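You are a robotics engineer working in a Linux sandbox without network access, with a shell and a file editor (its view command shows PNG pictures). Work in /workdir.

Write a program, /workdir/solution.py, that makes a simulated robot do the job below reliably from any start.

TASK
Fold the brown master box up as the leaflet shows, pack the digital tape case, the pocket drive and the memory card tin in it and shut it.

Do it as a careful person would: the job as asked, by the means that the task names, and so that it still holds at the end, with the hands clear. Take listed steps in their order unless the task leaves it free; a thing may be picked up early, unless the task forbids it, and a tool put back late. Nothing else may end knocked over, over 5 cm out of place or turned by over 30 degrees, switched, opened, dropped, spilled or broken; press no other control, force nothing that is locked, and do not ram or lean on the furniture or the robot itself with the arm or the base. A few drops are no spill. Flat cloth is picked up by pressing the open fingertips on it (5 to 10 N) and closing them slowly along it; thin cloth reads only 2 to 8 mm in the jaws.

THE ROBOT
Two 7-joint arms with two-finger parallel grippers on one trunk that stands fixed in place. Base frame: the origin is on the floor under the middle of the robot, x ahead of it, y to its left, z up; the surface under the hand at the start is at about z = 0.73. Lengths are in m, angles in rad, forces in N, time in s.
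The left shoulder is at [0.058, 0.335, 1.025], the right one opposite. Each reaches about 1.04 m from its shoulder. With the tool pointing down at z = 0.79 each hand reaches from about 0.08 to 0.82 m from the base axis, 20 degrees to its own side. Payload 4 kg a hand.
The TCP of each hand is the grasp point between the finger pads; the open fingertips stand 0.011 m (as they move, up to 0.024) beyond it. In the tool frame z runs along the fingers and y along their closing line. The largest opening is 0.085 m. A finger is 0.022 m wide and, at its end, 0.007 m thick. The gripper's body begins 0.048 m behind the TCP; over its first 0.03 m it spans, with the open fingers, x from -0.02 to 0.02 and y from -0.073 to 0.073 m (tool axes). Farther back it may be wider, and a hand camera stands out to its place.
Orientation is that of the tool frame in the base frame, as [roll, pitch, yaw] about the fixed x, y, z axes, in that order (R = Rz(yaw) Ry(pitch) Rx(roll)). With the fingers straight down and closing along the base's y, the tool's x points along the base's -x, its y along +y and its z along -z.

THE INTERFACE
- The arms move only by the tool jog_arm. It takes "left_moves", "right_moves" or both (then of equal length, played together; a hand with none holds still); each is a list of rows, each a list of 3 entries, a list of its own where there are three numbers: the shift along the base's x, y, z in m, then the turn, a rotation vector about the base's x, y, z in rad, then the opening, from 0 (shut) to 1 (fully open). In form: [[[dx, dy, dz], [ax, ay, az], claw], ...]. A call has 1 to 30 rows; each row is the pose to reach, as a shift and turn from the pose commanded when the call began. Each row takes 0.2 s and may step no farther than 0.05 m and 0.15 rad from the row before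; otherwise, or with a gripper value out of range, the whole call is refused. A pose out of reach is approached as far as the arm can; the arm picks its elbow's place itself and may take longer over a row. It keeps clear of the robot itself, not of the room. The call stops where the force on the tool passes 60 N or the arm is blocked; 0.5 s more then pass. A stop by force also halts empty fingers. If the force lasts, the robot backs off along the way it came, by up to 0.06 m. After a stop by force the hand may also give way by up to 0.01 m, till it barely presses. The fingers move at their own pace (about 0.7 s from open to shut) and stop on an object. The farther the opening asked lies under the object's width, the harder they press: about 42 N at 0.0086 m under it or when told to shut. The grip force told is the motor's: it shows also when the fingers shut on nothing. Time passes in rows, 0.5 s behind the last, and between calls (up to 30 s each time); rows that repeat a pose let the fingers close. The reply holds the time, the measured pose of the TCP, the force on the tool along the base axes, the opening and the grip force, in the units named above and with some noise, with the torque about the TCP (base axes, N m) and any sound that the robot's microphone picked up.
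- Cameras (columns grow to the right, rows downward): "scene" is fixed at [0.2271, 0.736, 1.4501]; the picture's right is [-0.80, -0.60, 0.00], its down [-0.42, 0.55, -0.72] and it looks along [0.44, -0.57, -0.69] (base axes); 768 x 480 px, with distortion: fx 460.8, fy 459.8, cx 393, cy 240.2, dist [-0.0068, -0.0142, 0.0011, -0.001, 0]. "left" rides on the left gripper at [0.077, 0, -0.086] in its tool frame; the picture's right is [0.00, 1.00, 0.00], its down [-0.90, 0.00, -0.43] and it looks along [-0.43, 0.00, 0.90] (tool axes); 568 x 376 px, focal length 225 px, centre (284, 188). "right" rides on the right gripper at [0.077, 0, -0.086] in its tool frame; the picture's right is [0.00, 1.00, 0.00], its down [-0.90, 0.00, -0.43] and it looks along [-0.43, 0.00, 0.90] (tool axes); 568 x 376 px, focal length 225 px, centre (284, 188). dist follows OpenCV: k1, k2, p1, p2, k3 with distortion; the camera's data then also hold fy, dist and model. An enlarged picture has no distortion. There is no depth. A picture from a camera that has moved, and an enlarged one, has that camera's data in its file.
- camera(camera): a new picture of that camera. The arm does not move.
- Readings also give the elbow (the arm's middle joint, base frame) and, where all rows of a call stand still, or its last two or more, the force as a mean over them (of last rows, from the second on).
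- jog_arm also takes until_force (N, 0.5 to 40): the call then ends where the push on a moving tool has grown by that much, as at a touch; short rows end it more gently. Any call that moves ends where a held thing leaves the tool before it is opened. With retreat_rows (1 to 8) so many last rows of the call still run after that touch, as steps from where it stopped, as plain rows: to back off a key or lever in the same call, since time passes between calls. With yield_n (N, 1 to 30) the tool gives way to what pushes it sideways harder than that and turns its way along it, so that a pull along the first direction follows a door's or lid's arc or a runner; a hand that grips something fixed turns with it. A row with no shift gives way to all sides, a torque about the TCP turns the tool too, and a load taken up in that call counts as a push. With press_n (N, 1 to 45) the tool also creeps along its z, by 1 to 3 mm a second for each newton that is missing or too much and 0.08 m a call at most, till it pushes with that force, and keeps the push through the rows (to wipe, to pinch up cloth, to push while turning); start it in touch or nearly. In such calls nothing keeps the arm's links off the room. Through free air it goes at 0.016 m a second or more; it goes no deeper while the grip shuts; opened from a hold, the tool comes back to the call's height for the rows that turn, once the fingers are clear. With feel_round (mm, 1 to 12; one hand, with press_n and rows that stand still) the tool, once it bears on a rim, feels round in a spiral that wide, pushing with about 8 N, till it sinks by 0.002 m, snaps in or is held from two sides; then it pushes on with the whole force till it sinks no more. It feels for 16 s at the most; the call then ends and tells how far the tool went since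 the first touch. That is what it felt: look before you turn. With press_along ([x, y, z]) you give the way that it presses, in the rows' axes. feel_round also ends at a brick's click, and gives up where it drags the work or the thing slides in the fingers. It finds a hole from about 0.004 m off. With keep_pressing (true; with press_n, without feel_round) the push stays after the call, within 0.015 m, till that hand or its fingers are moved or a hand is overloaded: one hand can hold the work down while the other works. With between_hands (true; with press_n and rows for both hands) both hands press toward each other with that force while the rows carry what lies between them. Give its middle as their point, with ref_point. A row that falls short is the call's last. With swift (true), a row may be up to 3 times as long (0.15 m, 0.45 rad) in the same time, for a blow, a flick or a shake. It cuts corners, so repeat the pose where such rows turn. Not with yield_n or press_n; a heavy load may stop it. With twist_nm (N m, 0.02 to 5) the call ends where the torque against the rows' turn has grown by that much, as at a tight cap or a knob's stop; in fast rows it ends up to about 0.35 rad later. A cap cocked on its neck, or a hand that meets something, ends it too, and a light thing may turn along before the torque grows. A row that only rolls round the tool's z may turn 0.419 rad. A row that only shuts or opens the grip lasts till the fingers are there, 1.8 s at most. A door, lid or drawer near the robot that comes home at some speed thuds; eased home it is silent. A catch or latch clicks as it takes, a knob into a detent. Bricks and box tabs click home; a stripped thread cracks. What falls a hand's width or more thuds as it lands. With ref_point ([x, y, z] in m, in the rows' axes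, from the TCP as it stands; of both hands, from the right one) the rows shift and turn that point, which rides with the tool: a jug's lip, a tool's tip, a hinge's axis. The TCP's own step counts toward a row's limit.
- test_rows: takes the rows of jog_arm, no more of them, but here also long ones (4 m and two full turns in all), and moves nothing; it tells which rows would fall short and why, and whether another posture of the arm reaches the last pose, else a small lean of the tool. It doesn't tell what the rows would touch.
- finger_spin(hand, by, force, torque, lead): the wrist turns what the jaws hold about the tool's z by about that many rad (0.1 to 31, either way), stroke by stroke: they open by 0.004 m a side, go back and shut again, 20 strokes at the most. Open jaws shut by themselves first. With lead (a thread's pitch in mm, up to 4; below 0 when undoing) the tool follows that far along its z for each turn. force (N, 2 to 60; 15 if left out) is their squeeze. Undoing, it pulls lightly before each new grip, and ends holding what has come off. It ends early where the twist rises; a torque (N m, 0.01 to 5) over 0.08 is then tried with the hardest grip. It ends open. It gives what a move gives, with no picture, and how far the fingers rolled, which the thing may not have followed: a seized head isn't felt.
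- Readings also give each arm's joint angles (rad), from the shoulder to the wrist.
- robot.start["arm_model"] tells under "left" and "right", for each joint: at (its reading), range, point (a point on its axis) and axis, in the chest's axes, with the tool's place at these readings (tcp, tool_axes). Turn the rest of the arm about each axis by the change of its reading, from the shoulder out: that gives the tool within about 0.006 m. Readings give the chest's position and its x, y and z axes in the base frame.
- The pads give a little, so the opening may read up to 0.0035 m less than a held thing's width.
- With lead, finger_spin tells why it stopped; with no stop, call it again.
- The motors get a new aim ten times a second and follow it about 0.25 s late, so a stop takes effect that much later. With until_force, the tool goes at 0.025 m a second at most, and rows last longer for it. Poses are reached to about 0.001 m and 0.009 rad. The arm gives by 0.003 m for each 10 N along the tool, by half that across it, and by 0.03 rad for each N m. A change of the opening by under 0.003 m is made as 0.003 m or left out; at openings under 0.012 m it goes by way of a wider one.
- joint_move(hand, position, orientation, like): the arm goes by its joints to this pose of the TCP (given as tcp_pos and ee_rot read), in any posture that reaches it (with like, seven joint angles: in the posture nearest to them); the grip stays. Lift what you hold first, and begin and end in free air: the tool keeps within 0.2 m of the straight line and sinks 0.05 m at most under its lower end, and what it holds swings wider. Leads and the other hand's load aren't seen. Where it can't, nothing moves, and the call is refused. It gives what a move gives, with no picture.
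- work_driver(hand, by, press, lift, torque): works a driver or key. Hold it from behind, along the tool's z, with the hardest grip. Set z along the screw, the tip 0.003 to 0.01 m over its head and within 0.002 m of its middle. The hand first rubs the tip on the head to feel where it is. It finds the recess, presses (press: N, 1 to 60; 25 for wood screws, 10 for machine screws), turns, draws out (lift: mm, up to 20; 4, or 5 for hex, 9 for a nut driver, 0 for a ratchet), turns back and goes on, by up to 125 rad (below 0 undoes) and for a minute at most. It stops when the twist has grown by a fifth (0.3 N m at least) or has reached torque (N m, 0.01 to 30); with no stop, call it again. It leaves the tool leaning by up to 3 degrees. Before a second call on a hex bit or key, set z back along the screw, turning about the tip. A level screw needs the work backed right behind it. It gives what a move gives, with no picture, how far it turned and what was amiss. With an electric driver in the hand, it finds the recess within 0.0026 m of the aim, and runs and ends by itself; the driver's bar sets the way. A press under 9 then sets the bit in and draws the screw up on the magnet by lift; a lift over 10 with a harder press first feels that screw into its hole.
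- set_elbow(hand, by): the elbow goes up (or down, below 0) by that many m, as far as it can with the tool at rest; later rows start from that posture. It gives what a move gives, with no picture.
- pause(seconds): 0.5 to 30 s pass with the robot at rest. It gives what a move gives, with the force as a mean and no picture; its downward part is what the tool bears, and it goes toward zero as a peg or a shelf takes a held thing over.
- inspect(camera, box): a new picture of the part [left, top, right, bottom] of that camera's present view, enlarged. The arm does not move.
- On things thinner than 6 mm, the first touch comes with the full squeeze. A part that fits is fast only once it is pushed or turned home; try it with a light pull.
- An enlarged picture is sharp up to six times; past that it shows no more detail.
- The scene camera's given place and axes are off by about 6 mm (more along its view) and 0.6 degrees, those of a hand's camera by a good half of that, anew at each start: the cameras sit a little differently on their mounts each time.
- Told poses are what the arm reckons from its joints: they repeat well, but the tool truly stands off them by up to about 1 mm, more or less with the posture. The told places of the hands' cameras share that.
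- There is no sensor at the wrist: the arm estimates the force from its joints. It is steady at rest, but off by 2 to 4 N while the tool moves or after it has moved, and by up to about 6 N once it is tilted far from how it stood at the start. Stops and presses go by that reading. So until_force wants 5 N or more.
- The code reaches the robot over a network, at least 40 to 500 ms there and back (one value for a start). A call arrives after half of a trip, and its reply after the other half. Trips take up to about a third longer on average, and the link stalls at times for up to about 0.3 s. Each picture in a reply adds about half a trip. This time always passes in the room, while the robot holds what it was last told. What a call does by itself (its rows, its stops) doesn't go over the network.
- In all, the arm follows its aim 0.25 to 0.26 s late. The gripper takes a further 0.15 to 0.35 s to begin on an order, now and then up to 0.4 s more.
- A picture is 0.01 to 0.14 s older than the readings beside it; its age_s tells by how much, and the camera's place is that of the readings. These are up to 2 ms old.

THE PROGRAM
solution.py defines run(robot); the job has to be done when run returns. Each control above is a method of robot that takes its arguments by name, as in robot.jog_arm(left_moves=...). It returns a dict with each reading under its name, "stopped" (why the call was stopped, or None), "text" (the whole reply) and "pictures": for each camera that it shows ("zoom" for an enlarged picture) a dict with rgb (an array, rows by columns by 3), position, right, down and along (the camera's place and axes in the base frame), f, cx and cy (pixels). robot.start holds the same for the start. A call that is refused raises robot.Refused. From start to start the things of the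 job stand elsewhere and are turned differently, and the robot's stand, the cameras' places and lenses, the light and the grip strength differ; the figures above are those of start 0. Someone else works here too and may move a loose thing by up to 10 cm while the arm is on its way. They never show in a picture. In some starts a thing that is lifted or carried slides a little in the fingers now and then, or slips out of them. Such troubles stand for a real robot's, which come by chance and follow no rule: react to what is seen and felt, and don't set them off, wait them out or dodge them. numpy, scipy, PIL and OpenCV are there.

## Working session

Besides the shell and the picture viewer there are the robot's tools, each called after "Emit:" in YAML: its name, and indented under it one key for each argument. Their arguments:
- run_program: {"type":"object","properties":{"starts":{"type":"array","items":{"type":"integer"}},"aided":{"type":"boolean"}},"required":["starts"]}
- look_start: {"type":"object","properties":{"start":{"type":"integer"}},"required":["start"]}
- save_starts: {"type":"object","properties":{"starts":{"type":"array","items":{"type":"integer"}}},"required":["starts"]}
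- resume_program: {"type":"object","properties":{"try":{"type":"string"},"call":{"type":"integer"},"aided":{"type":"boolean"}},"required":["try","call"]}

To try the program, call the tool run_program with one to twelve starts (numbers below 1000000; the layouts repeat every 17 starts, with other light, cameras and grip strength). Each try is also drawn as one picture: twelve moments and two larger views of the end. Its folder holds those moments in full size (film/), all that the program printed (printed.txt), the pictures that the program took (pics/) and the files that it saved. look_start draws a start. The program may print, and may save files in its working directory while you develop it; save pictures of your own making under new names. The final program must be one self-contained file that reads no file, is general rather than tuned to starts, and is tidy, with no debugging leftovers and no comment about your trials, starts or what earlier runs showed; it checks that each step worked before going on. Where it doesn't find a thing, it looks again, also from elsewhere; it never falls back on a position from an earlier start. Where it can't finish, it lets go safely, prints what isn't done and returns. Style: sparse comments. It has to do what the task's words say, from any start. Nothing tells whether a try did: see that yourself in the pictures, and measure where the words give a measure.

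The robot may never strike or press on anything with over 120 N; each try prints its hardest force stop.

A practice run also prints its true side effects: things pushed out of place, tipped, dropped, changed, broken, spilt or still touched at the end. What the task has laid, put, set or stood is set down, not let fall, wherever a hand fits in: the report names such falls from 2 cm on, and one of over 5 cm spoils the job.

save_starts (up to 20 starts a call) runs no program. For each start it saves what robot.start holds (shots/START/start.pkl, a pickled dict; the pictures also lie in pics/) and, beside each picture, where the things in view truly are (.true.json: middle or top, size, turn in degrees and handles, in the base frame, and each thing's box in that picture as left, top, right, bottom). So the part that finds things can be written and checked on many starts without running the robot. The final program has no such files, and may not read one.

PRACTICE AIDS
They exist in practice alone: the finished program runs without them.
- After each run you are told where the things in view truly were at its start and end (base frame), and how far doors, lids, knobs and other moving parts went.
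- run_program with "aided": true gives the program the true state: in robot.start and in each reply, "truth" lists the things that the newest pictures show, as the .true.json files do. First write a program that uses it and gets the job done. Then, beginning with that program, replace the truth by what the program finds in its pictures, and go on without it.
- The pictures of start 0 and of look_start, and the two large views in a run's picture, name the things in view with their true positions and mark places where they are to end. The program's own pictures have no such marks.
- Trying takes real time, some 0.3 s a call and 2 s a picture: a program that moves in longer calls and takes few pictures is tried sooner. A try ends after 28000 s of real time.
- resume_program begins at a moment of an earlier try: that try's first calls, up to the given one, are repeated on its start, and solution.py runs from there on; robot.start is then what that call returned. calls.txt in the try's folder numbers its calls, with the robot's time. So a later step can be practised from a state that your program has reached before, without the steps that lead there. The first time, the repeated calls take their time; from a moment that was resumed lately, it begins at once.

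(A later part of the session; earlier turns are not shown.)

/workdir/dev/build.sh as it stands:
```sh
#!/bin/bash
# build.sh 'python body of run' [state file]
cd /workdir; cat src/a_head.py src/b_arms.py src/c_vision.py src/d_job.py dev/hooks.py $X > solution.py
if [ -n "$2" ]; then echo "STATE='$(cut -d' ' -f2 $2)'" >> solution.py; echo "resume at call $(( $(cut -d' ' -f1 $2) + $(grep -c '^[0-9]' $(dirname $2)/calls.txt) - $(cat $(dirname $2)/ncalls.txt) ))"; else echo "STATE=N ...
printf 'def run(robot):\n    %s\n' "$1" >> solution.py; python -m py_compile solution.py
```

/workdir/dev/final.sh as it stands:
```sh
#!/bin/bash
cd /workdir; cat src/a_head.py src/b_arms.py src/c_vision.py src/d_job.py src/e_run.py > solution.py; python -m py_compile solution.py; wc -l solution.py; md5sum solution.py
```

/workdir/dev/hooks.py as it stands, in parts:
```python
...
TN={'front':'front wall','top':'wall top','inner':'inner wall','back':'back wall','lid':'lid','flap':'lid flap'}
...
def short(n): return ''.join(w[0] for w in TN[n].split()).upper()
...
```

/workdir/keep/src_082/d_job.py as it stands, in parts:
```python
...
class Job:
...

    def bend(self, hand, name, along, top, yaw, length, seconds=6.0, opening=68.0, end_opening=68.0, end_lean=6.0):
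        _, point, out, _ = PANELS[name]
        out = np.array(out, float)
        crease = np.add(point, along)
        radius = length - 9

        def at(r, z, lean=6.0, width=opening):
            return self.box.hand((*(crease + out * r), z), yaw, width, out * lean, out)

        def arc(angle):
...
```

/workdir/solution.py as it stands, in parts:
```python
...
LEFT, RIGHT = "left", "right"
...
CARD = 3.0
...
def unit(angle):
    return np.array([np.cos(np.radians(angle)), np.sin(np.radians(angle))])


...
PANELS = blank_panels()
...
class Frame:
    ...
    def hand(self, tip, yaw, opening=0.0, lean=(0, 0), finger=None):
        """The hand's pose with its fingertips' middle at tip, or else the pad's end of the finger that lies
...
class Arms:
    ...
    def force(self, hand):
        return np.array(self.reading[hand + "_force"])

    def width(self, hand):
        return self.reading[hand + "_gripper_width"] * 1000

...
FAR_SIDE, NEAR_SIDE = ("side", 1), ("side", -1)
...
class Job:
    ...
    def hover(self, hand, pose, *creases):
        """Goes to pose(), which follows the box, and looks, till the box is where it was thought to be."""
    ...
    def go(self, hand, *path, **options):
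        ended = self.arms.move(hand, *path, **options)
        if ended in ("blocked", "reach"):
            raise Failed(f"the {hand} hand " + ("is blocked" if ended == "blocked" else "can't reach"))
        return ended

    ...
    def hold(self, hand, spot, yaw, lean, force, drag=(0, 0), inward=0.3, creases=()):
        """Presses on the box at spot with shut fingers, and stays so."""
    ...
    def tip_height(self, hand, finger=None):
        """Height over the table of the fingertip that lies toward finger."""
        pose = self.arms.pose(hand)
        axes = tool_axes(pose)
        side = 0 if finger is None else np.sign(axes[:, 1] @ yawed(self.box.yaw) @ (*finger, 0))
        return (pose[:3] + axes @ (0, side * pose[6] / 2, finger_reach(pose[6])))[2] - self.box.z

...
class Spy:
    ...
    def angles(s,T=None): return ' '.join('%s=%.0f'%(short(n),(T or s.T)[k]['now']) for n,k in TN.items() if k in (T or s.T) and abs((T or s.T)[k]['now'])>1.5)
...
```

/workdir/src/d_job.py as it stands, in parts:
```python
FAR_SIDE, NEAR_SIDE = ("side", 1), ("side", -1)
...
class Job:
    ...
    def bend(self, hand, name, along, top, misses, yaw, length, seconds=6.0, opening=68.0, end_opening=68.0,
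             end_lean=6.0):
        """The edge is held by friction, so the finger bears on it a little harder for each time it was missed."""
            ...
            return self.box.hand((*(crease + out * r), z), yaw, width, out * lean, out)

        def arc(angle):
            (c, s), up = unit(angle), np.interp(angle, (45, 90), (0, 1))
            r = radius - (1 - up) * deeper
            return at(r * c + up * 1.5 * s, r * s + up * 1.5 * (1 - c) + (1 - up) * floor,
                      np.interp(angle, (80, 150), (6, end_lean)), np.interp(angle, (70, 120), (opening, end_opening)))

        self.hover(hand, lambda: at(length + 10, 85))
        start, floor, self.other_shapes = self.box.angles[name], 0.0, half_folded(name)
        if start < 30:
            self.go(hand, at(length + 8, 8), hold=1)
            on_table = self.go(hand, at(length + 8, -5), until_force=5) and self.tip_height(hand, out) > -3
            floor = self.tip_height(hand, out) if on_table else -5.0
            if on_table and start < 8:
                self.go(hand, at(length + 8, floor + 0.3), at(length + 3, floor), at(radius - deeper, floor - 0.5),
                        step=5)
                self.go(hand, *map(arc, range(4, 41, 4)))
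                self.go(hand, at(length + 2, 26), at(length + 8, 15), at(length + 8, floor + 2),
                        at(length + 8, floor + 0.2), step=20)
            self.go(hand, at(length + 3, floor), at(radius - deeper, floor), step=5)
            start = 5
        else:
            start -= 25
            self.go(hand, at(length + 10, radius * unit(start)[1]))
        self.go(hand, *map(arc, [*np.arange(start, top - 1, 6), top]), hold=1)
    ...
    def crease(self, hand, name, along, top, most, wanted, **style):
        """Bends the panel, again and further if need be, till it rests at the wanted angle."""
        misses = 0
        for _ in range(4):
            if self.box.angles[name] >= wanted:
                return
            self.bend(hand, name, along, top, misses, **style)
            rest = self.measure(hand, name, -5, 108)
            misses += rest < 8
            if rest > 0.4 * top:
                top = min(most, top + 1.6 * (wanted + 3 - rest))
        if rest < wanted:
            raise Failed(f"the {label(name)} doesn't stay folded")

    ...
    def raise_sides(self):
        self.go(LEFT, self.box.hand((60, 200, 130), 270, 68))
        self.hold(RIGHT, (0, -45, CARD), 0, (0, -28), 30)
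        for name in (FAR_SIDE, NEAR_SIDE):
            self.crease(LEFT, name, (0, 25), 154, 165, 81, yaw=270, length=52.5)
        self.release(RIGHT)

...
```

Emit:
run_program:
  starts: [49]
  aided: true

```text
start 49: the program ran to its end; ended at 192 s after 106 calls; force stops 0; side effects: none; picture: runs/086_start49/film.png
truly, at the start (base frame, m): brown master box middle [0.566, 0.31, 0.731], turned 30.0 degrees; digital tape case middle [0.685, -0.071, 0.747], turned -106.0 degrees; brown master box inside top [0.565, 0.311, 0.733], turned 30.0 degrees; pocket drive middle [0.6, -0.047, 0.747], turned -106.0 degrees; memory card tin middle [0.515, -0.023, 0.747], turned -106.0 degrees; brown master box back wall middle [0.51, 0.408, 0.731], turned to -0.0 degrees (shut 90.0, open 0.0); brown master box left back ear middle [0.403, 0.346, 0.731], turned to 0.0 degrees (shut 90.0, open 0.0); brown master box left side middle [0.459, 0.248, 0.731], turned to 0.0 degrees (shut 90.0, open 0.0); brown master box right back ear middle [0.617, 0.468, 0.731], turned to 0.0 degrees (shut 90.0, open 0.0); brown master box lid middle [0.456, 0.502, 0.731], turned to -0.0 degrees (shut 90.0, open 0.0); brown master box right side middle [0.673, 0.371, 0.731], turned to 0.0 degrees (shut 90.0, open 0.0); masters board middle [0.6, -0.047, 0.734], turned -106.0 degrees; brown master box left lid wing middle [0.357, 0.449, 0.731], turned to 0.0 degrees (shut 90.0, open 0.0); brown master box front wall middle [0.622, 0.211, 0.731], turned to -0.0 degrees (shut 90.0, open 0.0); brown master box right lid wing middle [0.552, 0.56, 0.731], turned to 0.0 degrees (shut 90.0, open 0.0); brown master box left front ear middle [0.515, 0.151, 0.731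], turned to -0.0 degrees (shut 90.0, open 0.0)
truly, at the end (base frame, m): brown master box middle [0.542, 0.28, 0.732], turned -2.0 degrees; digital tape case middle [0.685, -0.071, 0.747], turned -106.0 degrees; brown master box inside top [0.543, 0.281, 0.733], turned -2.0 degrees; pocket drive middle [0.6, -0.047, 0.747], turned -106.0 degrees; memory card tin middle [0.515, -0.023, 0.747], turned -106.0 degrees; brown master box front wall middle [0.539, 0.166, 0.732], turned to 0.0 degrees (shut 90.0, open 0.0); brown master box right side middle [0.642, 0.277, 0.758], turned to 83.3 degrees (shut 90.0, open 0.0); brown master box right front ear middle [0.642, 0.164, 0.757], turned to -5.8 degrees (shut 90.0, open 0.0); brown master box left side middle [0.443, 0.283, 0.758], turned to 83.6 degrees (shut 90.0, open 0.0); brown master box wall top middle [0.538, 0.137, 0.732], turned to -0.0 degrees (shut 90.0, open 0.0); brown master box left front ear middle [0.436, 0.17, 0.757], turned to -6.4 degrees (shut 90.0, open 0.0); brown master box inner wall middle [0.537, 0.107, 0.732], turned to 0.0 degrees (shut 90.0, open 0.0); brown master box right back ear middle [0.648, 0.389, 0.757], turned to -5.8 degrees (shut 90.0, open 0.0); brown master box back wall middle [0.546, 0.393, 0.732], turned to -0.0 degrees (shut 90.0, open 0.0); brown master box left back ear middle [0.443, 0.395, 0.757], turned to -6.4 degrees (shut 90.0, open 0.0); brown master box right lid wing middle [0.662, 0.501, 0.732], turned to 0.0 degrees (shut 90.0, open 0.0)
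truly, parts that move: brown master box back wall turns from 90 (shut) to 0 (open) degrees: -0 at the start, -0 to -0 on the way, -0 at the end; brown master box left back ear turns from 90 (shut) to 0 (open) degrees: 0 at the start, -19 to 0 on the way, -6.4 at the end; brown master box left side turns from 90 (shut) to 0 (open) degrees: 0 at the start, 0 to 143.1 on the way, 83.6 at the end; brown master box right back ear turns from 90 (shut) to 0 (open) degrees: 0 at the start, -18.2 to 0 on the way, -5.8 at the end; brown master box lid turns from 90 (shut) to 0 (open) degrees: -0 at the start, -0 to -0 on the way, -0 at the end; brown master box right side turns from 90 (shut) to 0 (open) degrees: 0 at the start, 0 to 142.8 on the way, 83.3 at the end; brown master box left lid wing turns from 90 (shut) to 0 (open) degrees: 0 at the start, 0 to 0 on the way, 0 at the end; brown master box front wall turns from 90 (shut) to 0 (open) degrees: -0 at the start, -0 to 0.1 on the way, 0 at the end
 [0] c17 F3 ; [1] c38 F14 541,286,0.5;look 541.5 285.6 0.4 true [542. 285. 732.] 1.0 LS [419. 284. 732.] edge 356.0
look 541.0 286.1 0.5 true [542. 285. 731.] 1.0 LS [419. 284. 732.] edge 356.0
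46 tip [89.5 25.  15.3] F [-0.9 -2.4 -0.3] w 68.4 
47 tip [90.5 24.1  7.4] F [-0.5 -1.7  2.5] w 68.4 touch
48 tip [78.8 27.   7.3] F [12.8  1.  -0.5] w 70.9 
49 tip [67.3 27.  38. ] F [9.  0.  1.8] w 70.5 
50 tip [88.4 25.8  7.3] F [ 0.5 -1.6  2.2] w 68.4 
51 tip [76.2 25.9  8.6] F [10.  -1.4  0.7] w 69.9 
52 tip [-5.9 25.5 33.8] F [ 6.  -1.3  8.6] w 69.9 
 RS 82/84look 539.3 286.5 1.2 true [541. 285. 731.] 1.0 LS [418. 283. 732.] edge 356.0
61 tip [-157.8   24.9    8.1] F [ 0.  -0.3 -1.2] w 68.4 
62 tip [-156.5   25.1    0.2] F [ 0.4 -0.8 -0.4] w 68.4 touch
63 tip [-146.3   24.8   -0.2] F [-9.3 -1.4  3.6] w 70.5 
64 tip [-130.2   24.7   28.1] F [-1.2 -0.6 -0.9] w 68.4 
65 tip [-157.    25.7    0.4] F [ 2.1 -1.1 -1.5] w 68.4 
66 tip [-145.1   24.5   -0.2] F [-6.1 -2.2  0.8] w 69.6 
67 tip [-58.   24.8  21.8] F [-1.  -0.7 -1.6] w 68.4 
 LS 2/0look 541.2 286.5 0.8 true [542. 286. 731.] 1.0 LS [419. 284. 732.] edge 356.0
76 tip [-157.2   25.3    7.5] F [ 1.  -1.9 -0.3] w 68.4 
77 tip [-156.9   25.7    0.2] F [ 0.8 -1.6  1.2] w 68.4 touch
78 tip [-146.5   24.5   -0.1] F [-10.8   0.7   4.3] w 70.9 
79 tip [-127.6   25.    27.1] F [ 0.9 -1.1 -2. ] w 68.4 
80 tip [-156.5   24.3    0.1] F [ 1.9 -0.9  1.1] w 68.4 
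81 tip [-143.6   24.4   -0.4] F [-7.  -1.2  0.4] w 69.9 
82 tip [-57.3  24.3  21.5] F [-1.7 -0.6 -0.8] w 68.4 
 LS 2/0look 545.0 286.2 -0.0 true [546. 285. 731.] 0.0 LS [423. 286. 732.] edge 356.0
91 tip [-156.8   25.6    8. ] F [ 1.1 -0.1 -0.8] w 68.4 
92 tip [-156.5   25.2    0.1] F [ 0.  -0.2  1.9] w 68.8 touch
93 tip [-145.8   25.2   -0.6] F [-15.5   0.6   4.4] w 71.2 
94 tip [-127.    25.2   25.7] F [ 0.8 -2.4 -1.2] w 68.4 
95 tip [-156.7   25.7    0.2] F [ 0.5 -2.1 -0.3] w 68.4 
96 tip [-142.9   24.9   -0.3] F [-11.4  -0.6   0.4] w 70.5 
97 tip [-58.8  24.6  26.1] F [-3.7 -2.6 11.4] w 69.9 
 LS 85/84 [2] c106 F16 ;
```

```bash
cd /workdir && md5sum solution.py keep/final_082.py && ls runs/086_start49 && cat > dev/x5.py <<'E'
def trial(job,spy):
    job.go(LEFT, job.box.hand((60, 200, 130), 270, 68))
    job.hold(RIGHT, (0, -45, CARD), 0, (0, -28), 30)
    name=NEAR_SIDE; length=52.5; hand=LEFT
    _, point, out, _ = PANELS[name]; out=np.array(out,float); crease=np.add(point,(0,25))
    res={}
    for rep in range(REPS):
        for tag,(lean,bite,step,spiral,dz) in VAR.items():
            def at(r,z): return job.box.hand((*(crease+out*r),z),270,68,out*lean,out)
            job.hover(hand,lambda: at(length+10,60))
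            job.go(hand,at(length+8,8),hold=1)
            job.go(hand,at(length+8,-5),until_force=5); floor=job.tip_height(hand,out)
            job.go(hand,at(length+8,floor+0.3),at(length+3,floor),at(length-bite,floor+dz),step=5)
            f0=job.arms.force(hand)[0]
            path=[at(*((length-bite-spiral*min(1,a/8))*unit(a)+(0,floor))) for a in np.arange(step,12.1,step)]
            job.go(hand,*path,hold=1)
            f1=job.arms.force(hand)[0]; w=job.arms.width(hand)
            res.setdefault(tag,[]).append('%s(%.0f,%.0f,%.1f)'%('Y' if w>69.0 else 'n',-f0,-f1,floor))
            job.go(hand,at(length+8,12),step=5)
    for k,v in res.items(): print(k,VAR[k],' '.join(v))
    print(job.box.x,job.box.y,job.box.yaw)
REPS=3
VAR=dict(base=(6,9,4,0,-0.5),lean2=(2,9,4,0,-0.5),lean10=(10,9,4,0,-0.5),slow=(6,9,1,0,-0.5),spiral=(6,9,4,3,-0.5),fast=(6,9,12,0,-0.5),down=(6,9,4,0,-2.5))
E
X=dev/x5.py dev/build.sh "drive(robot,['survey','lay_out',trial],final=False)"
```

```text
d5dae2df850d827042d5f7587c1163dd  solution.py
96fb9a03884ffb694e349db45ff248e6  keep/final_082.py
calls.txt
film
film.png
log.pkl
ncalls.txt
pics
printed.txt
solution.py
state_lay_out.txt
state_raise_sides.txt
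state_survey.txt
```

Emit:
run_program:
  starts: [49]
  aided: true

```text
start 49: the program ran to its end; ended at 258 s after 193 calls; force stops 0; side effects: masterbox is still touched; picture: runs/087_start49/film.png
truly, at the start (base frame, m): brown master box middle [0.566, 0.31, 0.731], turned 30.0 degrees; digital tape case middle [0.685, -0.071, 0.747], turned -106.0 degrees; brown master box inside top [0.565, 0.311, 0.733], turned 30.0 degrees; pocket drive middle [0.6, -0.047, 0.747], turned -106.0 degrees; memory card tin middle [0.515, -0.023, 0.747], turned -106.0 degrees; brown master box back wall middle [0.51, 0.408, 0.731], turned to -0.0 degrees (shut 90.0, open 0.0); brown master box left back ear middle [0.403, 0.346, 0.731], turned to 0.0 degrees (shut 90.0, open 0.0); brown master box left side middle [0.459, 0.248, 0.731], turned to 0.0 degrees (shut 90.0, open 0.0); brown master box right back ear middle [0.617, 0.468, 0.731], turned to 0.0 degrees (shut 90.0, open 0.0); brown master box lid middle [0.456, 0.502, 0.731], turned to -0.0 degrees (shut 90.0, open 0.0); brown master box right side middle [0.673, 0.371, 0.731], turned to 0.0 degrees (shut 90.0, open 0.0); masters board middle [0.6, -0.047, 0.734], turned -106.0 degrees; brown master box left lid wing middle [0.357, 0.449, 0.731], turned to 0.0 degrees (shut 90.0, open 0.0); brown master box front wall middle [0.622, 0.211, 0.731], turned to -0.0 degrees (shut 90.0, open 0.0); brown master box right lid wing middle [0.552, 0.56, 0.731], turned to 0.0 degrees (shut 90.0, open 0.0); brown master box left front ear middle [0.515, 0.151, 0.731], turned to -0.0 degrees (shut 90.0, open 0.0)
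truly, at the end (base frame, m): brown master box middle [0.551, 0.284, 0.731], turned -2.0 degrees; digital tape case middle [0.685, -0.071, 0.747], turned -106.0 degrees; brown master box inside top [0.551, 0.286, 0.733], turned -2.0 degrees; pocket drive middle [0.6, -0.047, 0.747], turned -106.0 degrees; memory card tin middle [0.515, -0.023, 0.747], turned -106.0 degrees; brown master box left side middle [0.428, 0.288, 0.731], turned to -0.0 degrees (shut 90.0, open 0.0); brown master box front wall middle [0.548, 0.171, 0.732], turned to 0.1 degrees (shut 90.0, open 0.0); brown master box wall top middle [0.547, 0.141, 0.732], turned to -0.0 degrees (shut 90.0, open 0.0); brown master box left back ear middle [0.431, 0.4, 0.732], turned to 0.0 degrees (shut 90.0, open 0.0); brown master box inner wall middle [0.546, 0.112, 0.732], turned to 0.0 degrees (shut 90.0, open 0.0); brown master box left front ear middle [0.425, 0.175, 0.732], turned to 0.0 degrees (shut 90.0, open 0.0); brown master box right front ear middle [0.671, 0.168, 0.732], turned to 0.0 degrees (shut 90.0, open 0.0); brown master box right side middle [0.674, 0.281, 0.732], turned to 0.0 degrees (shut 90.0, open 0.0); brown master box back wall middle [0.554, 0.398, 0.731], turned to 0.0 degrees (shut 90.0, open 0.0); brown master box left lid wing middle [0.445, 0.512, 0.732], turned to 0.0 degrees (shut 90.0, open 0.0); brown master box right back ear middle [0.677, 0.393, 0.732], turned to 0.0 degrees (shut 90.0, open 0.0)
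truly, parts that move: brown master box back wall turns from 90 (shut) to 0 (open) degrees: -0 at the start, -0 to -0 on the way, 0 at the end; brown master box left back ear turns from 90 (shut) to 0 (open) degrees: 0 at the start, 0 to 0 on the way, 0 at the end; brown master box left side turns from 90 (shut) to 0 (open) degrees: 0 at the start, 0 to 8.6 on the way, -0 at the end; brown master box right back ear turns from 90 (shut) to 0 (open) degrees: 0 at the start, 0 to 0 on the way, 0 at the end; brown master box lid turns from 90 (shut) to 0 (open) degrees: -0 at the start, -0 to -0 on the way, -0 at the end; brown master box right side turns from 90 (shut) to 0 (open) degrees: 0 at the start, 0 to 0 on the way, 0 at the end; brown master box left lid wing turns from 90 (shut) to 0 (open) degrees: 0 at the start, 0 to 0 on the way, 0 at the end; brown master box front wall turns from 90 (shut) to 0 (open) degrees: -0 at the start, -0 to 0.1 on the way, 0.1 at the end
 [0] c17 F3 ; [1] c38 F16 541,286,0.7; ! 56 LT  ! 106 LT  ! 156 LT base (6, 9, 4, 0, -0.5) Y(10,8,0.4) Y(9,8,0.1) Y(10,10,0.1)
lean2 (2, 9, 4, 0, -0.5) n(10,0,0.5) n(12,0,0.3) n(12,1,0.3)
lean10 (10, 9, 4, 0, -0.5) Y(8,8,0.6) Y(9,8,0.6) Y(9,8,0.5)
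slow (6, 9, 1, 0, -0.5) Y(10,8,0.3) Y(9,9,0.4) Y(9,10,0.1)
spiral (6, 9, 4, 3, -0.5) Y(8,9,0.4) Y(8,10,0.3) Y(9,12,0.1)
fast (6, 9, 12, 0, -0.5) Y(11,10,0.2) Y(9,9,0.2) Y(10,7,0.2)
down (6, 9, 4, 0, -2.5) Y(10,9,0.2) Y(9,9,0.2) Y(12,10,0.5)
550.0687726122658 285.50641215550695 -1.3996440518261646
```

```bash
cd /workdir && cat > dev/x6.py <<'E'
def trial(job,spy):
    job.go(LEFT, job.box.hand((60, 200, 130), 270, 68))
    job.hold(RIGHT, (0, -45, CARD), 0, (0, -28), 30)
    length=52.5; hand=LEFT
    for name in (NEAR_SIDE,):
      _, point, out, _ = PANELS[name]; out=np.array(out,float); crease=np.add(point,(0,25))
      for tag in ORDER:
        lean,bite,spiral,roll=VAR[tag]
        def at(r,z,extra=0): return job.box.hand((*(crease+out*r),z),270,68,out*(lean+extra),out)
        job.hover(hand,lambda: at(length+10,60))
        job.go(hand,at(length+8,8),hold=1)
        job.go(hand,at(length+8,-5),until_force=5); floor=job.tip_height(hand,out)
        job.go(hand,at(length+8,floor+0.3),at(length+3,floor),at(length-bite,floor-0.5),step=5)
        s='%s %.0f:'%(tag,abs(job.arms.force(hand)[0]))
        for lo in (0,8,16,24,32):
            job.go(hand,*[at(*((length-bite-spiral*min(1,a/24))*unit(a)+(0,floor)),roll*min(1,a/16)) for a in (lo+4,lo+8)],carrying=True)
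            spy.camera(camera='scene')
            s+=' %d>%.0f(%.0f)'%(lo+8,spy.T[TN[name]]['now'],abs(job.arms.force(hand)[0]))
        top=spy.T[TN[name]]['now']
        job.go(hand,at(length+2,26),at(length+8,15),step=20)
        spy.camera(camera='scene'); print(s,'rest',spy.T[TN[name]]['now'],'x %.1f'%job.box.x)
        if top>25: break
VAR=dict(base=(6,9,0,0),lean10=(10,9,0,0),spiral=(6,9,4,0),roll=(6,9,0,10),both=(8,9,3,6))
ORDER=['base','base','lean10','roll','spiral','both']
E
X=dev/x6.py dev/build.sh "drive(robot,[trial],STATE,final=False)" runs/087_start49/state_lay_out.txt
```

```text
resume at call 38
```

Emit:
resume_program:
  try: "087_start49"
  call: 38
  aided: true

```text
start 49: the program ran to its end; ended at 151 s after 107 calls; force stops 0; side effects: masterbox is still touched; picture: runs/088_start49/film.png
truly, at the start (base frame, m): brown master box middle [0.566, 0.31, 0.731], turned 30.0 degrees; digital tape case middle [0.685, -0.071, 0.747], turned -106.0 degrees; brown master box inside top [0.565, 0.311, 0.733], turned 30.0 degrees; pocket drive middle [0.6, -0.047, 0.747], turned -106.0 degrees; memory card tin middle [0.515, -0.023, 0.747], turned -106.0 degrees; brown master box back wall middle [0.51, 0.408, 0.731], turned to -0.0 degrees (shut 90.0, open 0.0); brown master box left back ear middle [0.403, 0.346, 0.731], turned to 0.0 degrees (shut 90.0, open 0.0); brown master box left side middle [0.459, 0.248, 0.731], turned to 0.0 degrees (shut 90.0, open 0.0); brown master box right back ear middle [0.617, 0.468, 0.731], turned to 0.0 degrees (shut 90.0, open 0.0); brown master box lid middle [0.456, 0.502, 0.731], turned to -0.0 degrees (shut 90.0, open 0.0); brown master box right side middle [0.673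, 0.371, 0.731], turned to 0.0 degrees (shut 90.0, open 0.0); masters board middle [0.6, -0.047, 0.734], turned -106.0 degrees; brown master box left lid wing middle [0.357, 0.449, 0.731], turned to 0.0 degrees (shut 90.0, open 0.0); brown master box front wall middle [0.622, 0.211, 0.731], turned to -0.0 degrees (shut 90.0, open 0.0); brown master box right lid wing middle [0.552, 0.56, 0.731], turned to 0.0 degrees (shut 90.0, open 0.0); brown master box left front ear middle [0.515, 0.151, 0.731], turned to -0.0 degrees (shut 90.0, open 0.0)
truly, at the end (base frame, m): brown master box middle [0.55, 0.285, 0.731], turned -1.0 degrees; digital tape case middle [0.685, -0.071, 0.747], turned -106.0 degrees; brown master box inside top [0.551, 0.286, 0.733], turned -1.0 degrees; pocket drive middle [0.6, -0.047, 0.747], turned -106.0 degrees; memory card tin middle [0.515, -0.023, 0.747], turned -106.0 degrees; brown master box left side middle [0.427, 0.288, 0.732], turned to 0.0 degrees (shut 90.0, open 0.0); brown master box front wall middle [0.548, 0.172, 0.732], turned to 0.1 degrees (shut 90.0, open 0.0); brown master box wall top middle [0.547, 0.142, 0.732], turned to -0.0 degrees (shut 90.0, open 0.0); brown master box left back ear middle [0.43, 0.4, 0.732], turned to 0.0 degrees (shut 90.0, open 0.0); brown master box inner wall middle [0.546, 0.112, 0.732], turned to 0.0 degrees (shut 90.0, open 0.0); brown master box left front ear middle [0.425, 0.175, 0.732], turned to 0.0 degrees (shut 90.0, open 0.0); brown master box right front ear middle [0.671, 0.169, 0.732], turned to 0.0 degrees (shut 90.0, open 0.0); brown master box right side middle [0.674, 0.282, 0.732], turned to 0.0 degrees (shut 90.0, open 0.0); brown master box back wall middle [0.553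, 0.398, 0.732], turned to 0.0 degrees (shut 90.0, open 0.0); brown master box left lid wing middle [0.443, 0.512, 0.732], turned to 0.0 degrees (shut 90.0, open 0.0); brown master box right back ear middle [0.676, 0.394, 0.732], turned to 0.0 degrees (shut 90.0, open 0.0)
truly, parts that move: brown master box back wall turns from 90 (shut) to 0 (open) degrees: -0 at the start, -0 to -0 on the way, 0 at the end; brown master box left back ear turns from 90 (shut) to 0 (open) degrees: 0 at the start, 0 to 0 on the way, 0 at the end; brown master box left side turns from 90 (shut) to 0 (open) degrees: 0 at the start, 0 to 14.8 on the way, 0 at the end; brown master box right back ear turns from 90 (shut) to 0 (open) degrees: 0 at the start, 0 to 0 on the way, 0 at the end; brown master box lid turns from 90 (shut) to 0 (open) degrees: -0 at the start, -0 to -0 on the way, -0 at the end; brown master box right side turns from 90 (shut) to 0 (open) degrees: 0 at the start, 0 to 0 on the way, 0 at the end; brown master box left lid wing turns from 90 (shut) to 0 (open) degrees: 0 at the start, 0 to 0 on the way, 0 at the end; brown master box front wall turns from 90 (shut) to 0 (open) degrees: -0 at the start, -0 to 0.1 on the way, 0.1 at the end
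base 10: 8>5(8) 16>11(8) 24>0(1) 32>0(1) 40>0(1) rest 0.1 x 541.3
base 8: 8>5(9) 16>11(7) 24>0(0) 32>0(0) 40>0(2) rest 0.1 x 542.9
lean10 8: 8>5(8) 16>10(8) 24>0(0) 32>0(0) 40>0(1) rest 0.1 x 543.9
roll 9: 8>5(8) 16>11(9) 24>0(1) 32>0(1) 40>0(0) rest 0.1 x 544.4
spiral 9: 8>5(10) 16>10(10) 24>15(11) 32>0(1) 40>0(1) rest 0.1 x 545.5
both 10: 8>5(10) 16>11(10) 24>0(0) 32>0(1) 40>0(1) rest 0.0 x 547.9
```

```bash
cd /workdir && cat > dev/x6.py <<'E'
def trial(job,spy):
    job.go(LEFT, job.box.hand((60, 200, 130), 270, 68))
    job.hold(RIGHT, (0, -45, CARD), 0, (0, -28), 30)
    length=52.5; hand=LEFT
    for name in (NEAR_SIDE,FAR_SIDE):
      _, point, out, _ = PANELS[name]; out=np.array(out,float); crease=np.add(point,(0,25))
      for tag in ORDER:
        lean,bite,spiral,step=VAR[tag]
        def at(r,z): return job.box.hand((*(crease+out*r),z),270,68,out*lean,out)
        job.hover(hand,lambda: at(length+10,85))
        job.go(hand,at(length+8,8),hold=1)
        job.go(hand,at(length+8,-5),until_force=5); floor=job.tip_height(hand,out)
        job.go(hand,at(length+8,floor+0.3),at(length+3,floor),at(length-bite,floor-0.5),step=5)
        s='%s %s %.0f:'%(short(name),tag,abs(job.arms.force(hand)[0]))
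        job.go(hand,*[at(*((length-bite-spiral*np.interp(a,(0,20,28,40),(0,1,1,0.3)))*unit(a)+(0,floor))) for a in np.arange(step,40.1,step)],carrying=True)
        spy.camera(camera='scene'); top=spy.T[TN[name]]['now']
        s+=' %.0f(%.0f)'%(top,abs(job.arms.force(hand)[0]))
        job.go(hand,at(length+2,26),at(length+8,15),step=20); job.go(hand,at(length+8,85))
        spy.camera(camera='scene'); t=spy.T['brown master box']; print(s,'rest',spy.T[TN[name]]['now'],'x %.1f -> %.0f'%(job.box.x,t['centre'][0]*1e3),t['yaw'])
        if top>25: break
VAR=dict(fast=(6,9,0,10),fast4=(6,9,4,10),slow6=(6,9,6,4),fast7=(6,9,7,10),fast10=(6,9,10,10))
ORDER=['fast','fast4','slow6','fast7','fast10']
E
X=dev/x6.py dev/build.sh "drive(robot,[trial],STATE,final=False)" runs/087_start49/state_lay_out.txt
```

```text
resume at call 38
```

Emit:
resume_program:
  try: "087_start49"
  call: 38
  aided: true

```text
start 49: the program ran to its end; ended at 141 s after 75 calls; force stops 0; side effects: masterbox is still touched; picture: runs/089_start49/film.png
truly, at the start (base frame, m): brown master box middle [0.566, 0.31, 0.731], turned 30.0 degrees; digital tape case middle [0.685, -0.071, 0.747], turned -106.0 degrees; brown master box inside top [0.565, 0.311, 0.733], turned 30.0 degrees; pocket drive middle [0.6, -0.047, 0.747], turned -106.0 degrees; memory card tin middle [0.515, -0.023, 0.747], turned -106.0 degrees; brown master box back wall middle [0.51, 0.408, 0.731], turned to -0.0 degrees (shut 90.0, open 0.0); brown master box left back ear middle [0.403, 0.346, 0.731], turned to 0.0 degrees (shut 90.0, open 0.0); brown master box left side middle [0.459, 0.248, 0.731], turned to 0.0 degrees (shut 90.0, open 0.0); brown master box right back ear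 middle [0.617, 0.468, 0.731], turned to 0.0 degrees (shut 90.0, open 0.0); brown master box lid middle [0.456, 0.502, 0.731], turned to -0.0 degrees (shut 90.0, open 0.0); brown master box right side middle [0.673, 0.371, 0.731], turned to 0.0 degrees (shut 90.0, open 0.0); masters board middle [0.6, -0.047, 0.734], turned -106.0 degrees; brown master box left lid wing middle [0.357, 0.449, 0.731], turned to 0.0 degrees (shut 90.0, open 0.0); brown master box front wall middle [0.622, 0.211, 0.731], turned to -0.0 degrees (shut 90.0, open 0.0); brown master box right lid wing middle [0.552, 0.56, 0.731], turned to 0.0 degrees (shut 90.0, open 0.0); brown master box left front ear middle [0.515, 0.151, 0.731], turned to -0.0 degrees (shut 90.0, open 0.0)
truly, at the end (base frame, m): brown master box middle [0.547, 0.285, 0.731], turned -1.0 degrees; digital tape case middle [0.685, -0.071, 0.747], turned -106.0 degrees; brown master box inside top [0.547, 0.286, 0.733], turned -1.0 degrees; pocket drive middle [0.6, -0.047, 0.747], turned -106.0 degrees; memory card tin middle [0.515, -0.023, 0.747], turned -106.0 degrees; brown master box front wall middle [0.545, 0.171, 0.732], turned to 0.1 degrees (shut 90.0, open 0.0); brown master box wall top middle [0.544, 0.142, 0.732], turned to -0.0 degrees (shut 90.0, open 0.0); brown master box right side middle [0.669, 0.283, 0.738], turned to 13.2 degrees (shut 90.0, open 0.0); brown master box inner wall middle [0.544, 0.112, 0.732], turned to 0.0 degrees (shut 90.0, open 0.0); brown master box left front ear middle [0.422, 0.174, 0.735], turned to 0.0 degrees (shut 90.0, open 0.0); brown master box left side middle [0.424, 0.287, 0.735], turned to 8.3 degrees (shut 90.0, open 0.0); brown master box right back ear middle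 [0.671, 0.395, 0.738], turned to 0.0 degrees (shut 90.0, open 0.0); brown master box right front ear middle [0.667, 0.17, 0.738], turned to 0.0 degrees (shut 90.0, open 0.0); brown master box back wall middle [0.548, 0.398, 0.731], turned to 0.0 degrees (shut 90.0, open 0.0); brown master box left back ear middle [0.426, 0.399, 0.735], turned to 0.0 degrees (shut 90.0, open 0.0); brown master box right lid wing middle [0.663, 0.508, 0.732], turned to 0.0 degrees (shut 90.0, open 0.0)
truly, parts that move: brown master box back wall turns from 90 (shut) to 0 (open) degrees: -0 at the start, -0 to -0 on the way, 0 at the end; brown master box left back ear turns from 90 (shut) to 0 (open) degrees: 0 at the start, 0 to 0 on the way, 0 at the end; brown master box left side turns from 90 (shut) to 0 (open) degrees: 0 at the start, 0 to 28.6 on the way, 8.3 at the end; brown master box right back ear turns from 90 (shut) to 0 (open) degrees: 0 at the start, 0 to 0 on the way, 0 at the end; brown master box lid turns from 90 (shut) to 0 (open) degrees: -0 at the start, -0 to -0 on the way, -0 at the end; brown master box right side turns from 90 (shut) to 0 (open) degrees: 0 at the start, 0 to 36.2 on the way, 13.2 at the end; brown master box left lid wing turns from 90 (shut) to 0 (open) degrees: 0 at the start, 0 to 0 on the way, 0 at the end; brown master box front wall turns from 90 (shut) to 0 (open) degrees: -0 at the start, -0 to 0.1 on the way, 0.1 at the end
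LS fast 12: 0(1) rest 0.0 x 542.4 -> 545 0.0
LS fast4 11: 0(1) rest 0.1 x 545.1 -> 549 -1.0
LS slow6 9: 0(0) rest 0.0 x 548.7 -> 554 -2.0
LS fast7 11: 29(11) rest 8.3 x 553.3 -> 558 -3.0
RS fast 10: 0(1) rest 0.1 x 557.5 -> 553 -3.0
RS fast4 12: 1(1) rest 0.8 x 552.8 -> 549 -2.0
RS slow6 13: 36(10) rest 13.2 x 549.0 -> 547 -1.0
```

```bash
cd /workdir && sed -i "s/^ORDER=.*/ORDER=['mid8','mid8','fast10','fast10']/; s/^VAR=dict(/VAR=dict(mid8=(6,9,8,8),/" dev/x6.py && X=dev/x6.py dev/build.sh "drive(robot,[trial],STATE,final=False)" runs/087_start49/state_lay_out.txt
```

```text
resume at call 38
```

Emit:
resume_program:
  try: "087_start49"
  call: 38
  aided: true

```text
start 49: the program ran to its end; ended at 120 s after 55 calls; force stops 0; side effects: masterbox is still touched; picture: runs/090_start49/film.png
truly, at the start (base frame, m): brown master box middle [0.566, 0.31, 0.731], turned 30.0 degrees; digital tape case middle [0.685, -0.071, 0.747], turned -106.0 degrees; brown master box inside top [0.565, 0.311, 0.733], turned 30.0 degrees; pocket drive middle [0.6, -0.047, 0.747], turned -106.0 degrees; memory card tin middle [0.515, -0.023, 0.747], turned -106.0 degrees; brown master box back wall middle [0.51, 0.408, 0.731], turned to -0.0 degrees (shut 90.0, open 0.0); brown master box left back ear middle [0.403, 0.346, 0.731], turned to 0.0 degrees (shut 90.0, open 0.0); brown master box left side middle [0.459, 0.248, 0.731], turned to 0.0 degrees (shut 90.0, open 0.0); brown master box right back ear middle [0.617, 0.468, 0.731], turned to 0.0 degrees (shut 90.0, open 0.0); brown master box lid middle [0.456, 0.502, 0.731], turned to -0.0 degrees (shut 90.0, open 0.0); brown master box right side middle [0.673, 0.371, 0.731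], turned to 0.0 degrees (shut 90.0, open 0.0); masters board middle [0.6, -0.047, 0.734], turned -106.0 degrees; brown master box left lid wing middle [0.357, 0.449, 0.731], turned to 0.0 degrees (shut 90.0, open 0.0); brown master box front wall middle [0.622, 0.211, 0.731], turned to -0.0 degrees (shut 90.0, open 0.0); brown master box right lid wing middle [0.552, 0.56, 0.731], turned to 0.0 degrees (shut 90.0, open 0.0); brown master box left front ear middle [0.515, 0.151, 0.731], turned to -0.0 degrees (shut 90.0, open 0.0)
truly, at the end (base frame, m): brown master box middle [0.547, 0.284, 0.731], turned -1.0 degrees; digital tape case middle [0.685, -0.071, 0.747], turned -106.0 degrees; brown master box inside top [0.547, 0.285, 0.733], turned -1.0 degrees; pocket drive middle [0.6, -0.047, 0.747], turned -106.0 degrees; memory card tin middle [0.515, -0.023, 0.747], turned -106.0 degrees; brown master box front wall middle [0.545, 0.17, 0.732], turned to 0.1 degrees (shut 90.0, open 0.0); brown master box wall top middle [0.544, 0.141, 0.732], turned to -0.0 degrees (shut 90.0, open 0.0); brown master box right side middle [0.67, 0.281, 0.737], turned to 11.8 degrees (shut 90.0, open 0.0); brown master box inner wall middle [0.544, 0.111, 0.732], turned to 0.0 degrees (shut 90.0, open 0.0); brown master box left front ear middle [0.423, 0.174, 0.737], turned to 0.0 degrees (shut 90.0, open 0.0); brown master box left side middle [0.425, 0.286, 0.737], turned to 12.3 degrees (shut 90.0, open 0.0); brown master box right back ear middle [0.672, 0.394, 0.737], turned to 0.0 degrees (shut 90.0, open 0.0); brown master box right front ear middle [0.667, 0.169, 0.737], turned to 0.0 degrees (shut 90.0, open 0.0); brown master box back wall middle [0.549, 0.397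, 0.731], turned to 0.0 degrees (shut 90.0, open 0.0); brown master box left back ear middle [0.427, 0.399, 0.737], turned to 0.0 degrees (shut 90.0, open 0.0); brown master box right lid wing middle [0.664, 0.506, 0.732], turned to 0.0 degrees (shut 90.0, open 0.0)
truly, parts that move: brown master box back wall turns from 90 (shut) to 0 (open) degrees: -0 at the start, -0 to -0 on the way, 0 at the end; brown master box left back ear turns from 90 (shut) to 0 (open) degrees: 0 at the start, 0 to 0 on the way, 0 at the end; brown master box left side turns from 90 (shut) to 0 (open) degrees: 0 at the start, 0 to 34.4 on the way, 12.3 at the end; brown master box right back ear turns from 90 (shut) to 0 (open) degrees: 0 at the start, 0 to 0 on the way, 0 at the end; brown master box lid turns from 90 (shut) to 0 (open) degrees: -0 at the start, -0 to -0 on the way, -0 at the end; brown master box right side turns from 90 (shut) to 0 (open) degrees: 0 at the start, 0 to 34.2 on the way, 11.8 at the end; brown master box left lid wing turns from 90 (shut) to 0 (open) degrees: 0 at the start, 0 to 0 on the way, 0 at the end; brown master box front wall turns from 90 (shut) to 0 (open) degrees: -0 at the start, -0 to 0.1 on the way, 0.1 at the end
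LS mid8 12: 0(2) rest 0.0 x 542.4 -> 549 -1.0
LS mid8 10: 6(0) rest 5.7 x 548.9 -> 554 -2.0
LS fast10 9: 34(9) rest 12.3 x 553.5 -> 558 -3.0
RS mid8 9: 0(1) rest 0.1 x 557.1 -> 550 -2.0
RS mid8 11: 34(10) rest 11.8 x 549.8 -> 547 -1.0
```

```bash
cd /workdir && sed -i "s/^ORDER=.*/ORDER=['fast4','fast7','fast7','fast10']/; s/(0, -28), 30)/(0, -28), 44); print(job.arms.force(RIGHT))/" dev/x6.py && X=dev/x6.py dev/build.sh "drive(robot,[trial],STATE,final=False)" runs/087_start49/state_lay_out.txt
```

```text
resume at call 38
```

Emit:
resume_program:
  try: "087_start49"
  call: 38
  aided: true

```text
start 49: the program ran to its end; ended at 91 s after 25 calls; force stops 0; side effects: masterbox is still touched; picture: runs/091_start49/film.png
truly, at the start (base frame, m): brown master box middle [0.566, 0.31, 0.731], turned 30.0 degrees; digital tape case middle [0.685, -0.071, 0.747], turned -106.0 degrees; brown master box inside top [0.565, 0.311, 0.733], turned 30.0 degrees; pocket drive middle [0.6, -0.047, 0.747], turned -106.0 degrees; memory card tin middle [0.515, -0.023, 0.747], turned -106.0 degrees; brown master box back wall middle [0.51, 0.408, 0.731], turned to -0.0 degrees (shut 90.0, open 0.0); brown master box left back ear middle [0.403, 0.346, 0.731], turned to 0.0 degrees (shut 90.0, open 0.0); brown master box left side middle [0.459, 0.248, 0.731], turned to 0.0 degrees (shut 90.0, open 0.0); brown master box right back ear middle [0.617, 0.468, 0.731], turned to 0.0 degrees (shut 90.0, open 0.0); brown master box lid middle [0.456, 0.502, 0.731], turned to -0.0 degrees (shut 90.0, open 0.0); brown master box right side middle [0.673, 0.371, 0.731], turned to 0.0 degrees (shut 90.0, open 0.0); masters board middle [0.6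, -0.047, 0.734], turned -106.0 degrees; brown master box left lid wing middle [0.357, 0.449, 0.731], turned to 0.0 degrees (shut 90.0, open 0.0); brown master box front wall middle [0.622, 0.211, 0.731], turned to -0.0 degrees (shut 90.0, open 0.0); brown master box right lid wing middle [0.552, 0.56, 0.731], turned to 0.0 degrees (shut 90.0, open 0.0); brown master box left front ear middle [0.515, 0.151, 0.731], turned to -0.0 degrees (shut 90.0, open 0.0)
truly, at the end (base frame, m): brown master box middle [0.544, 0.285, 0.731], turned 0.0 degrees; digital tape case middle [0.685, -0.071, 0.747], turned -106.0 degrees; brown master box inside top [0.544, 0.287, 0.733], turned 0.0 degrees; pocket drive middle [0.6, -0.047, 0.747], turned -106.0 degrees; memory card tin middle [0.515, -0.023, 0.747], turned -106.0 degrees; brown master box front wall middle [0.545, 0.172, 0.732], turned to 0.0 degrees (shut 90.0, open 0.0); brown master box wall top middle [0.545, 0.142, 0.732], turned to -0.0 degrees (shut 90.0, open 0.0); brown master box right side middle [0.667, 0.286, 0.738], turned to 14.4 degrees (shut 90.0, open 0.0); brown master box inner wall middle [0.545, 0.113, 0.732], turned to 0.0 degrees (shut 90.0, open 0.0); brown master box right back ear middle [0.666, 0.399, 0.738], turned to 0.0 degrees (shut 90.0, open 0.0); brown master box left front ear middle [0.422, 0.172, 0.736], turned to 0.0 degrees (shut 90.0, open 0.0); brown master box left side middle [0.422, 0.285, 0.736], turned to 9.2 degrees (shut 90.0, open 0.0); brown master box right front ear middle [0.667, 0.173, 0.738], turned to 0.0 degrees (shut 90.0, open 0.0); brown master box back wall middle [0.544, 0.399, 0.732], turned to 0.0 degrees (shut 90.0, open 0.0); brown master box left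 back ear middle [0.421, 0.397, 0.736], turned to 0.0 degrees (shut 90.0, open 0.0); brown master box right lid wing middle [0.656, 0.511, 0.732], turned to 0.0 degrees (shut 90.0, open 0.0)
truly, parts that move: brown master box back wall turns from 90 (shut) to 0 (open) degrees: -0 at the start, -0 to -0 on the way, 0 at the end; brown master box left back ear turns from 90 (shut) to 0 (open) degrees: 0 at the start, 0 to 0 on the way, 0 at the end; brown master box left side turns from 90 (shut) to 0 (open) degrees: 0 at the start, 0 to 29.7 on the way, 9.2 at the end; brown master box right back ear turns from 90 (shut) to 0 (open) degrees: 0 at the start, 0 to 0 on the way, 0 at the end; brown master box lid turns from 90 (shut) to 0 (open) degrees: -0 at the start, -0 to -0 on the way, -0 at the end; brown master box right side turns from 90 (shut) to 0 (open) degrees: 0 at the start, 0 to 37.9 on the way, 14.4 at the end; brown master box left lid wing turns from 90 (shut) to 0 (open) degrees: 0 at the start, 0 to 0 on the way, 0 at the end; brown master box front wall turns from 90 (shut) to 0 (open) degrees: -0 at the start, -0 to -0 on the way, 0 at the end
[-5.1 -1.9 37.3]
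LS fast4 11: 30(12) rest 9.2 x 542.3 -> 544 0.0
RS fast4 13: 38(13) rest 14.4 x 543.6 -> 544 0.0
```

```bash
cd /workdir && cp keep/src_082/d_job.py src/d_job.py && python3 - <<'E'
p='src/d_job.py'; s=open(p).read()
def rep(a,b):
    global s
    assert s.count(a)==1,a
    s=s.replace(a,b)
rep('''    def bend(self, hand, name, along, top, yaw, length, seconds=6.0, opening=68.0, end_opening=68.0, end_lean=6.0):
''','''    def bend(self, hand, name, along, top, yaw, length, seconds=6.0, opening=68.0, end_opening=68.0, end_lean=6.0,
             draw=0.0):
        """A flat panel is first lifted by friction on its edge, for which the finger may draw further inward.
        The set that its crease takes then lets the finger under it."""
''')
rep('''        self.hover(hand, lambda: at(length + 10, 85))
''','''        def first_lift(angle):
            return at(*((radius - draw * np.interp(angle, (0, 20, 28, 40), (0, 1, 1, 0.3))) * unit(angle) + (0, floor)))

        self.hover(hand, lambda: at(length + 10, 85))
''')
rep('''self.go(hand, *map(arc, range(4, 41, 4)))''','''self.go(hand, *map(first_lift, range(4, 41, 4)))''')
rep('''        for _ in range(4):
            if self.box.angles[name] >= wanted:
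                return
            self.bend(hand, name, along, top, **style)
''','''        for draw in (0, 4, 7, 7):
            if self.box.angles[name] >= wanted:
                return
            self.bend(hand, name, along, top, draw=draw, **style)
''')
rep('''self.hold(RIGHT, (0, -45, CARD), 0, (0, -28), 30)''','''self.hold(RIGHT, (0, -45, CARD), 0, (0, -28), 42)''')
s="\n\n"+s
open(p,'w').write(s)
E
diff keep/src_082/d_job.py src/d_job.py; dev/final.sh; python3 - <<'E'
import re
L=open('/workdir/solution.py').read().split('\n')
print('longest',max(map(len,L)))
for i,l in enumerate(L):
    if re.match(r'(def |class )',l) and not (L[i-1]=='' and L[i-2]=='' or L[i-1].startswith('#')): print('gap',i+1,l)
    if l and not l[0].isspace() and i and L[i-1].startswith('    ') and not l.startswith((')',']')): print('nogap',i+1,l)
E
python3 -m pyflakes solution.py 2>&1 | head
```

```text
0a1,2
> 
> 
268c270,273
<     def bend(self, hand, name, along, top, yaw, length, seconds=6.0, opening=68.0, end_opening=68.0, end_lean=6.0):
---
>     def bend(self, hand, name, along, top, yaw, length, seconds=6.0, opening=68.0, end_opening=68.0, end_lean=6.0,
>              draw=0.0):
>         """A flat panel is first lifted by friction on its edge, for which the finger may draw further inward.
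>         The set that its crease takes then lets the finger under it."""
281a287,289
>         def first_lift(angle):
>             return at(*((radius - draw * np.interp(angle, (0, 20, 28, 40), (0, 1, 1, 0.3))) * unit(angle) + (0, floor)))
> 
290c298
<                 self.go(hand, *map(arc, range(4, 41, 4)))
---
>                 self.go(hand, *map(first_lift, range(4, 41, 4)))
310c318
<         for _ in range(4):
---
>         for draw in (0, 4, 7, 7):
313c321
<             self.bend(hand, name, along, top, **style)
---
>             self.bend(hand, name, along, top, draw=draw, **style)
324c332
<         self.hold(RIGHT, (0, -45, CARD), 0, (0, -28), 30)
---
>         self.hold(RIGHT, (0, -45, CARD), 0, (0, -28), 42)
1429 solution.py
444dd0aafd1a20fa93e260d9db64d83e  solution.py
longest 120
python3.13: No module named pyflakes
```

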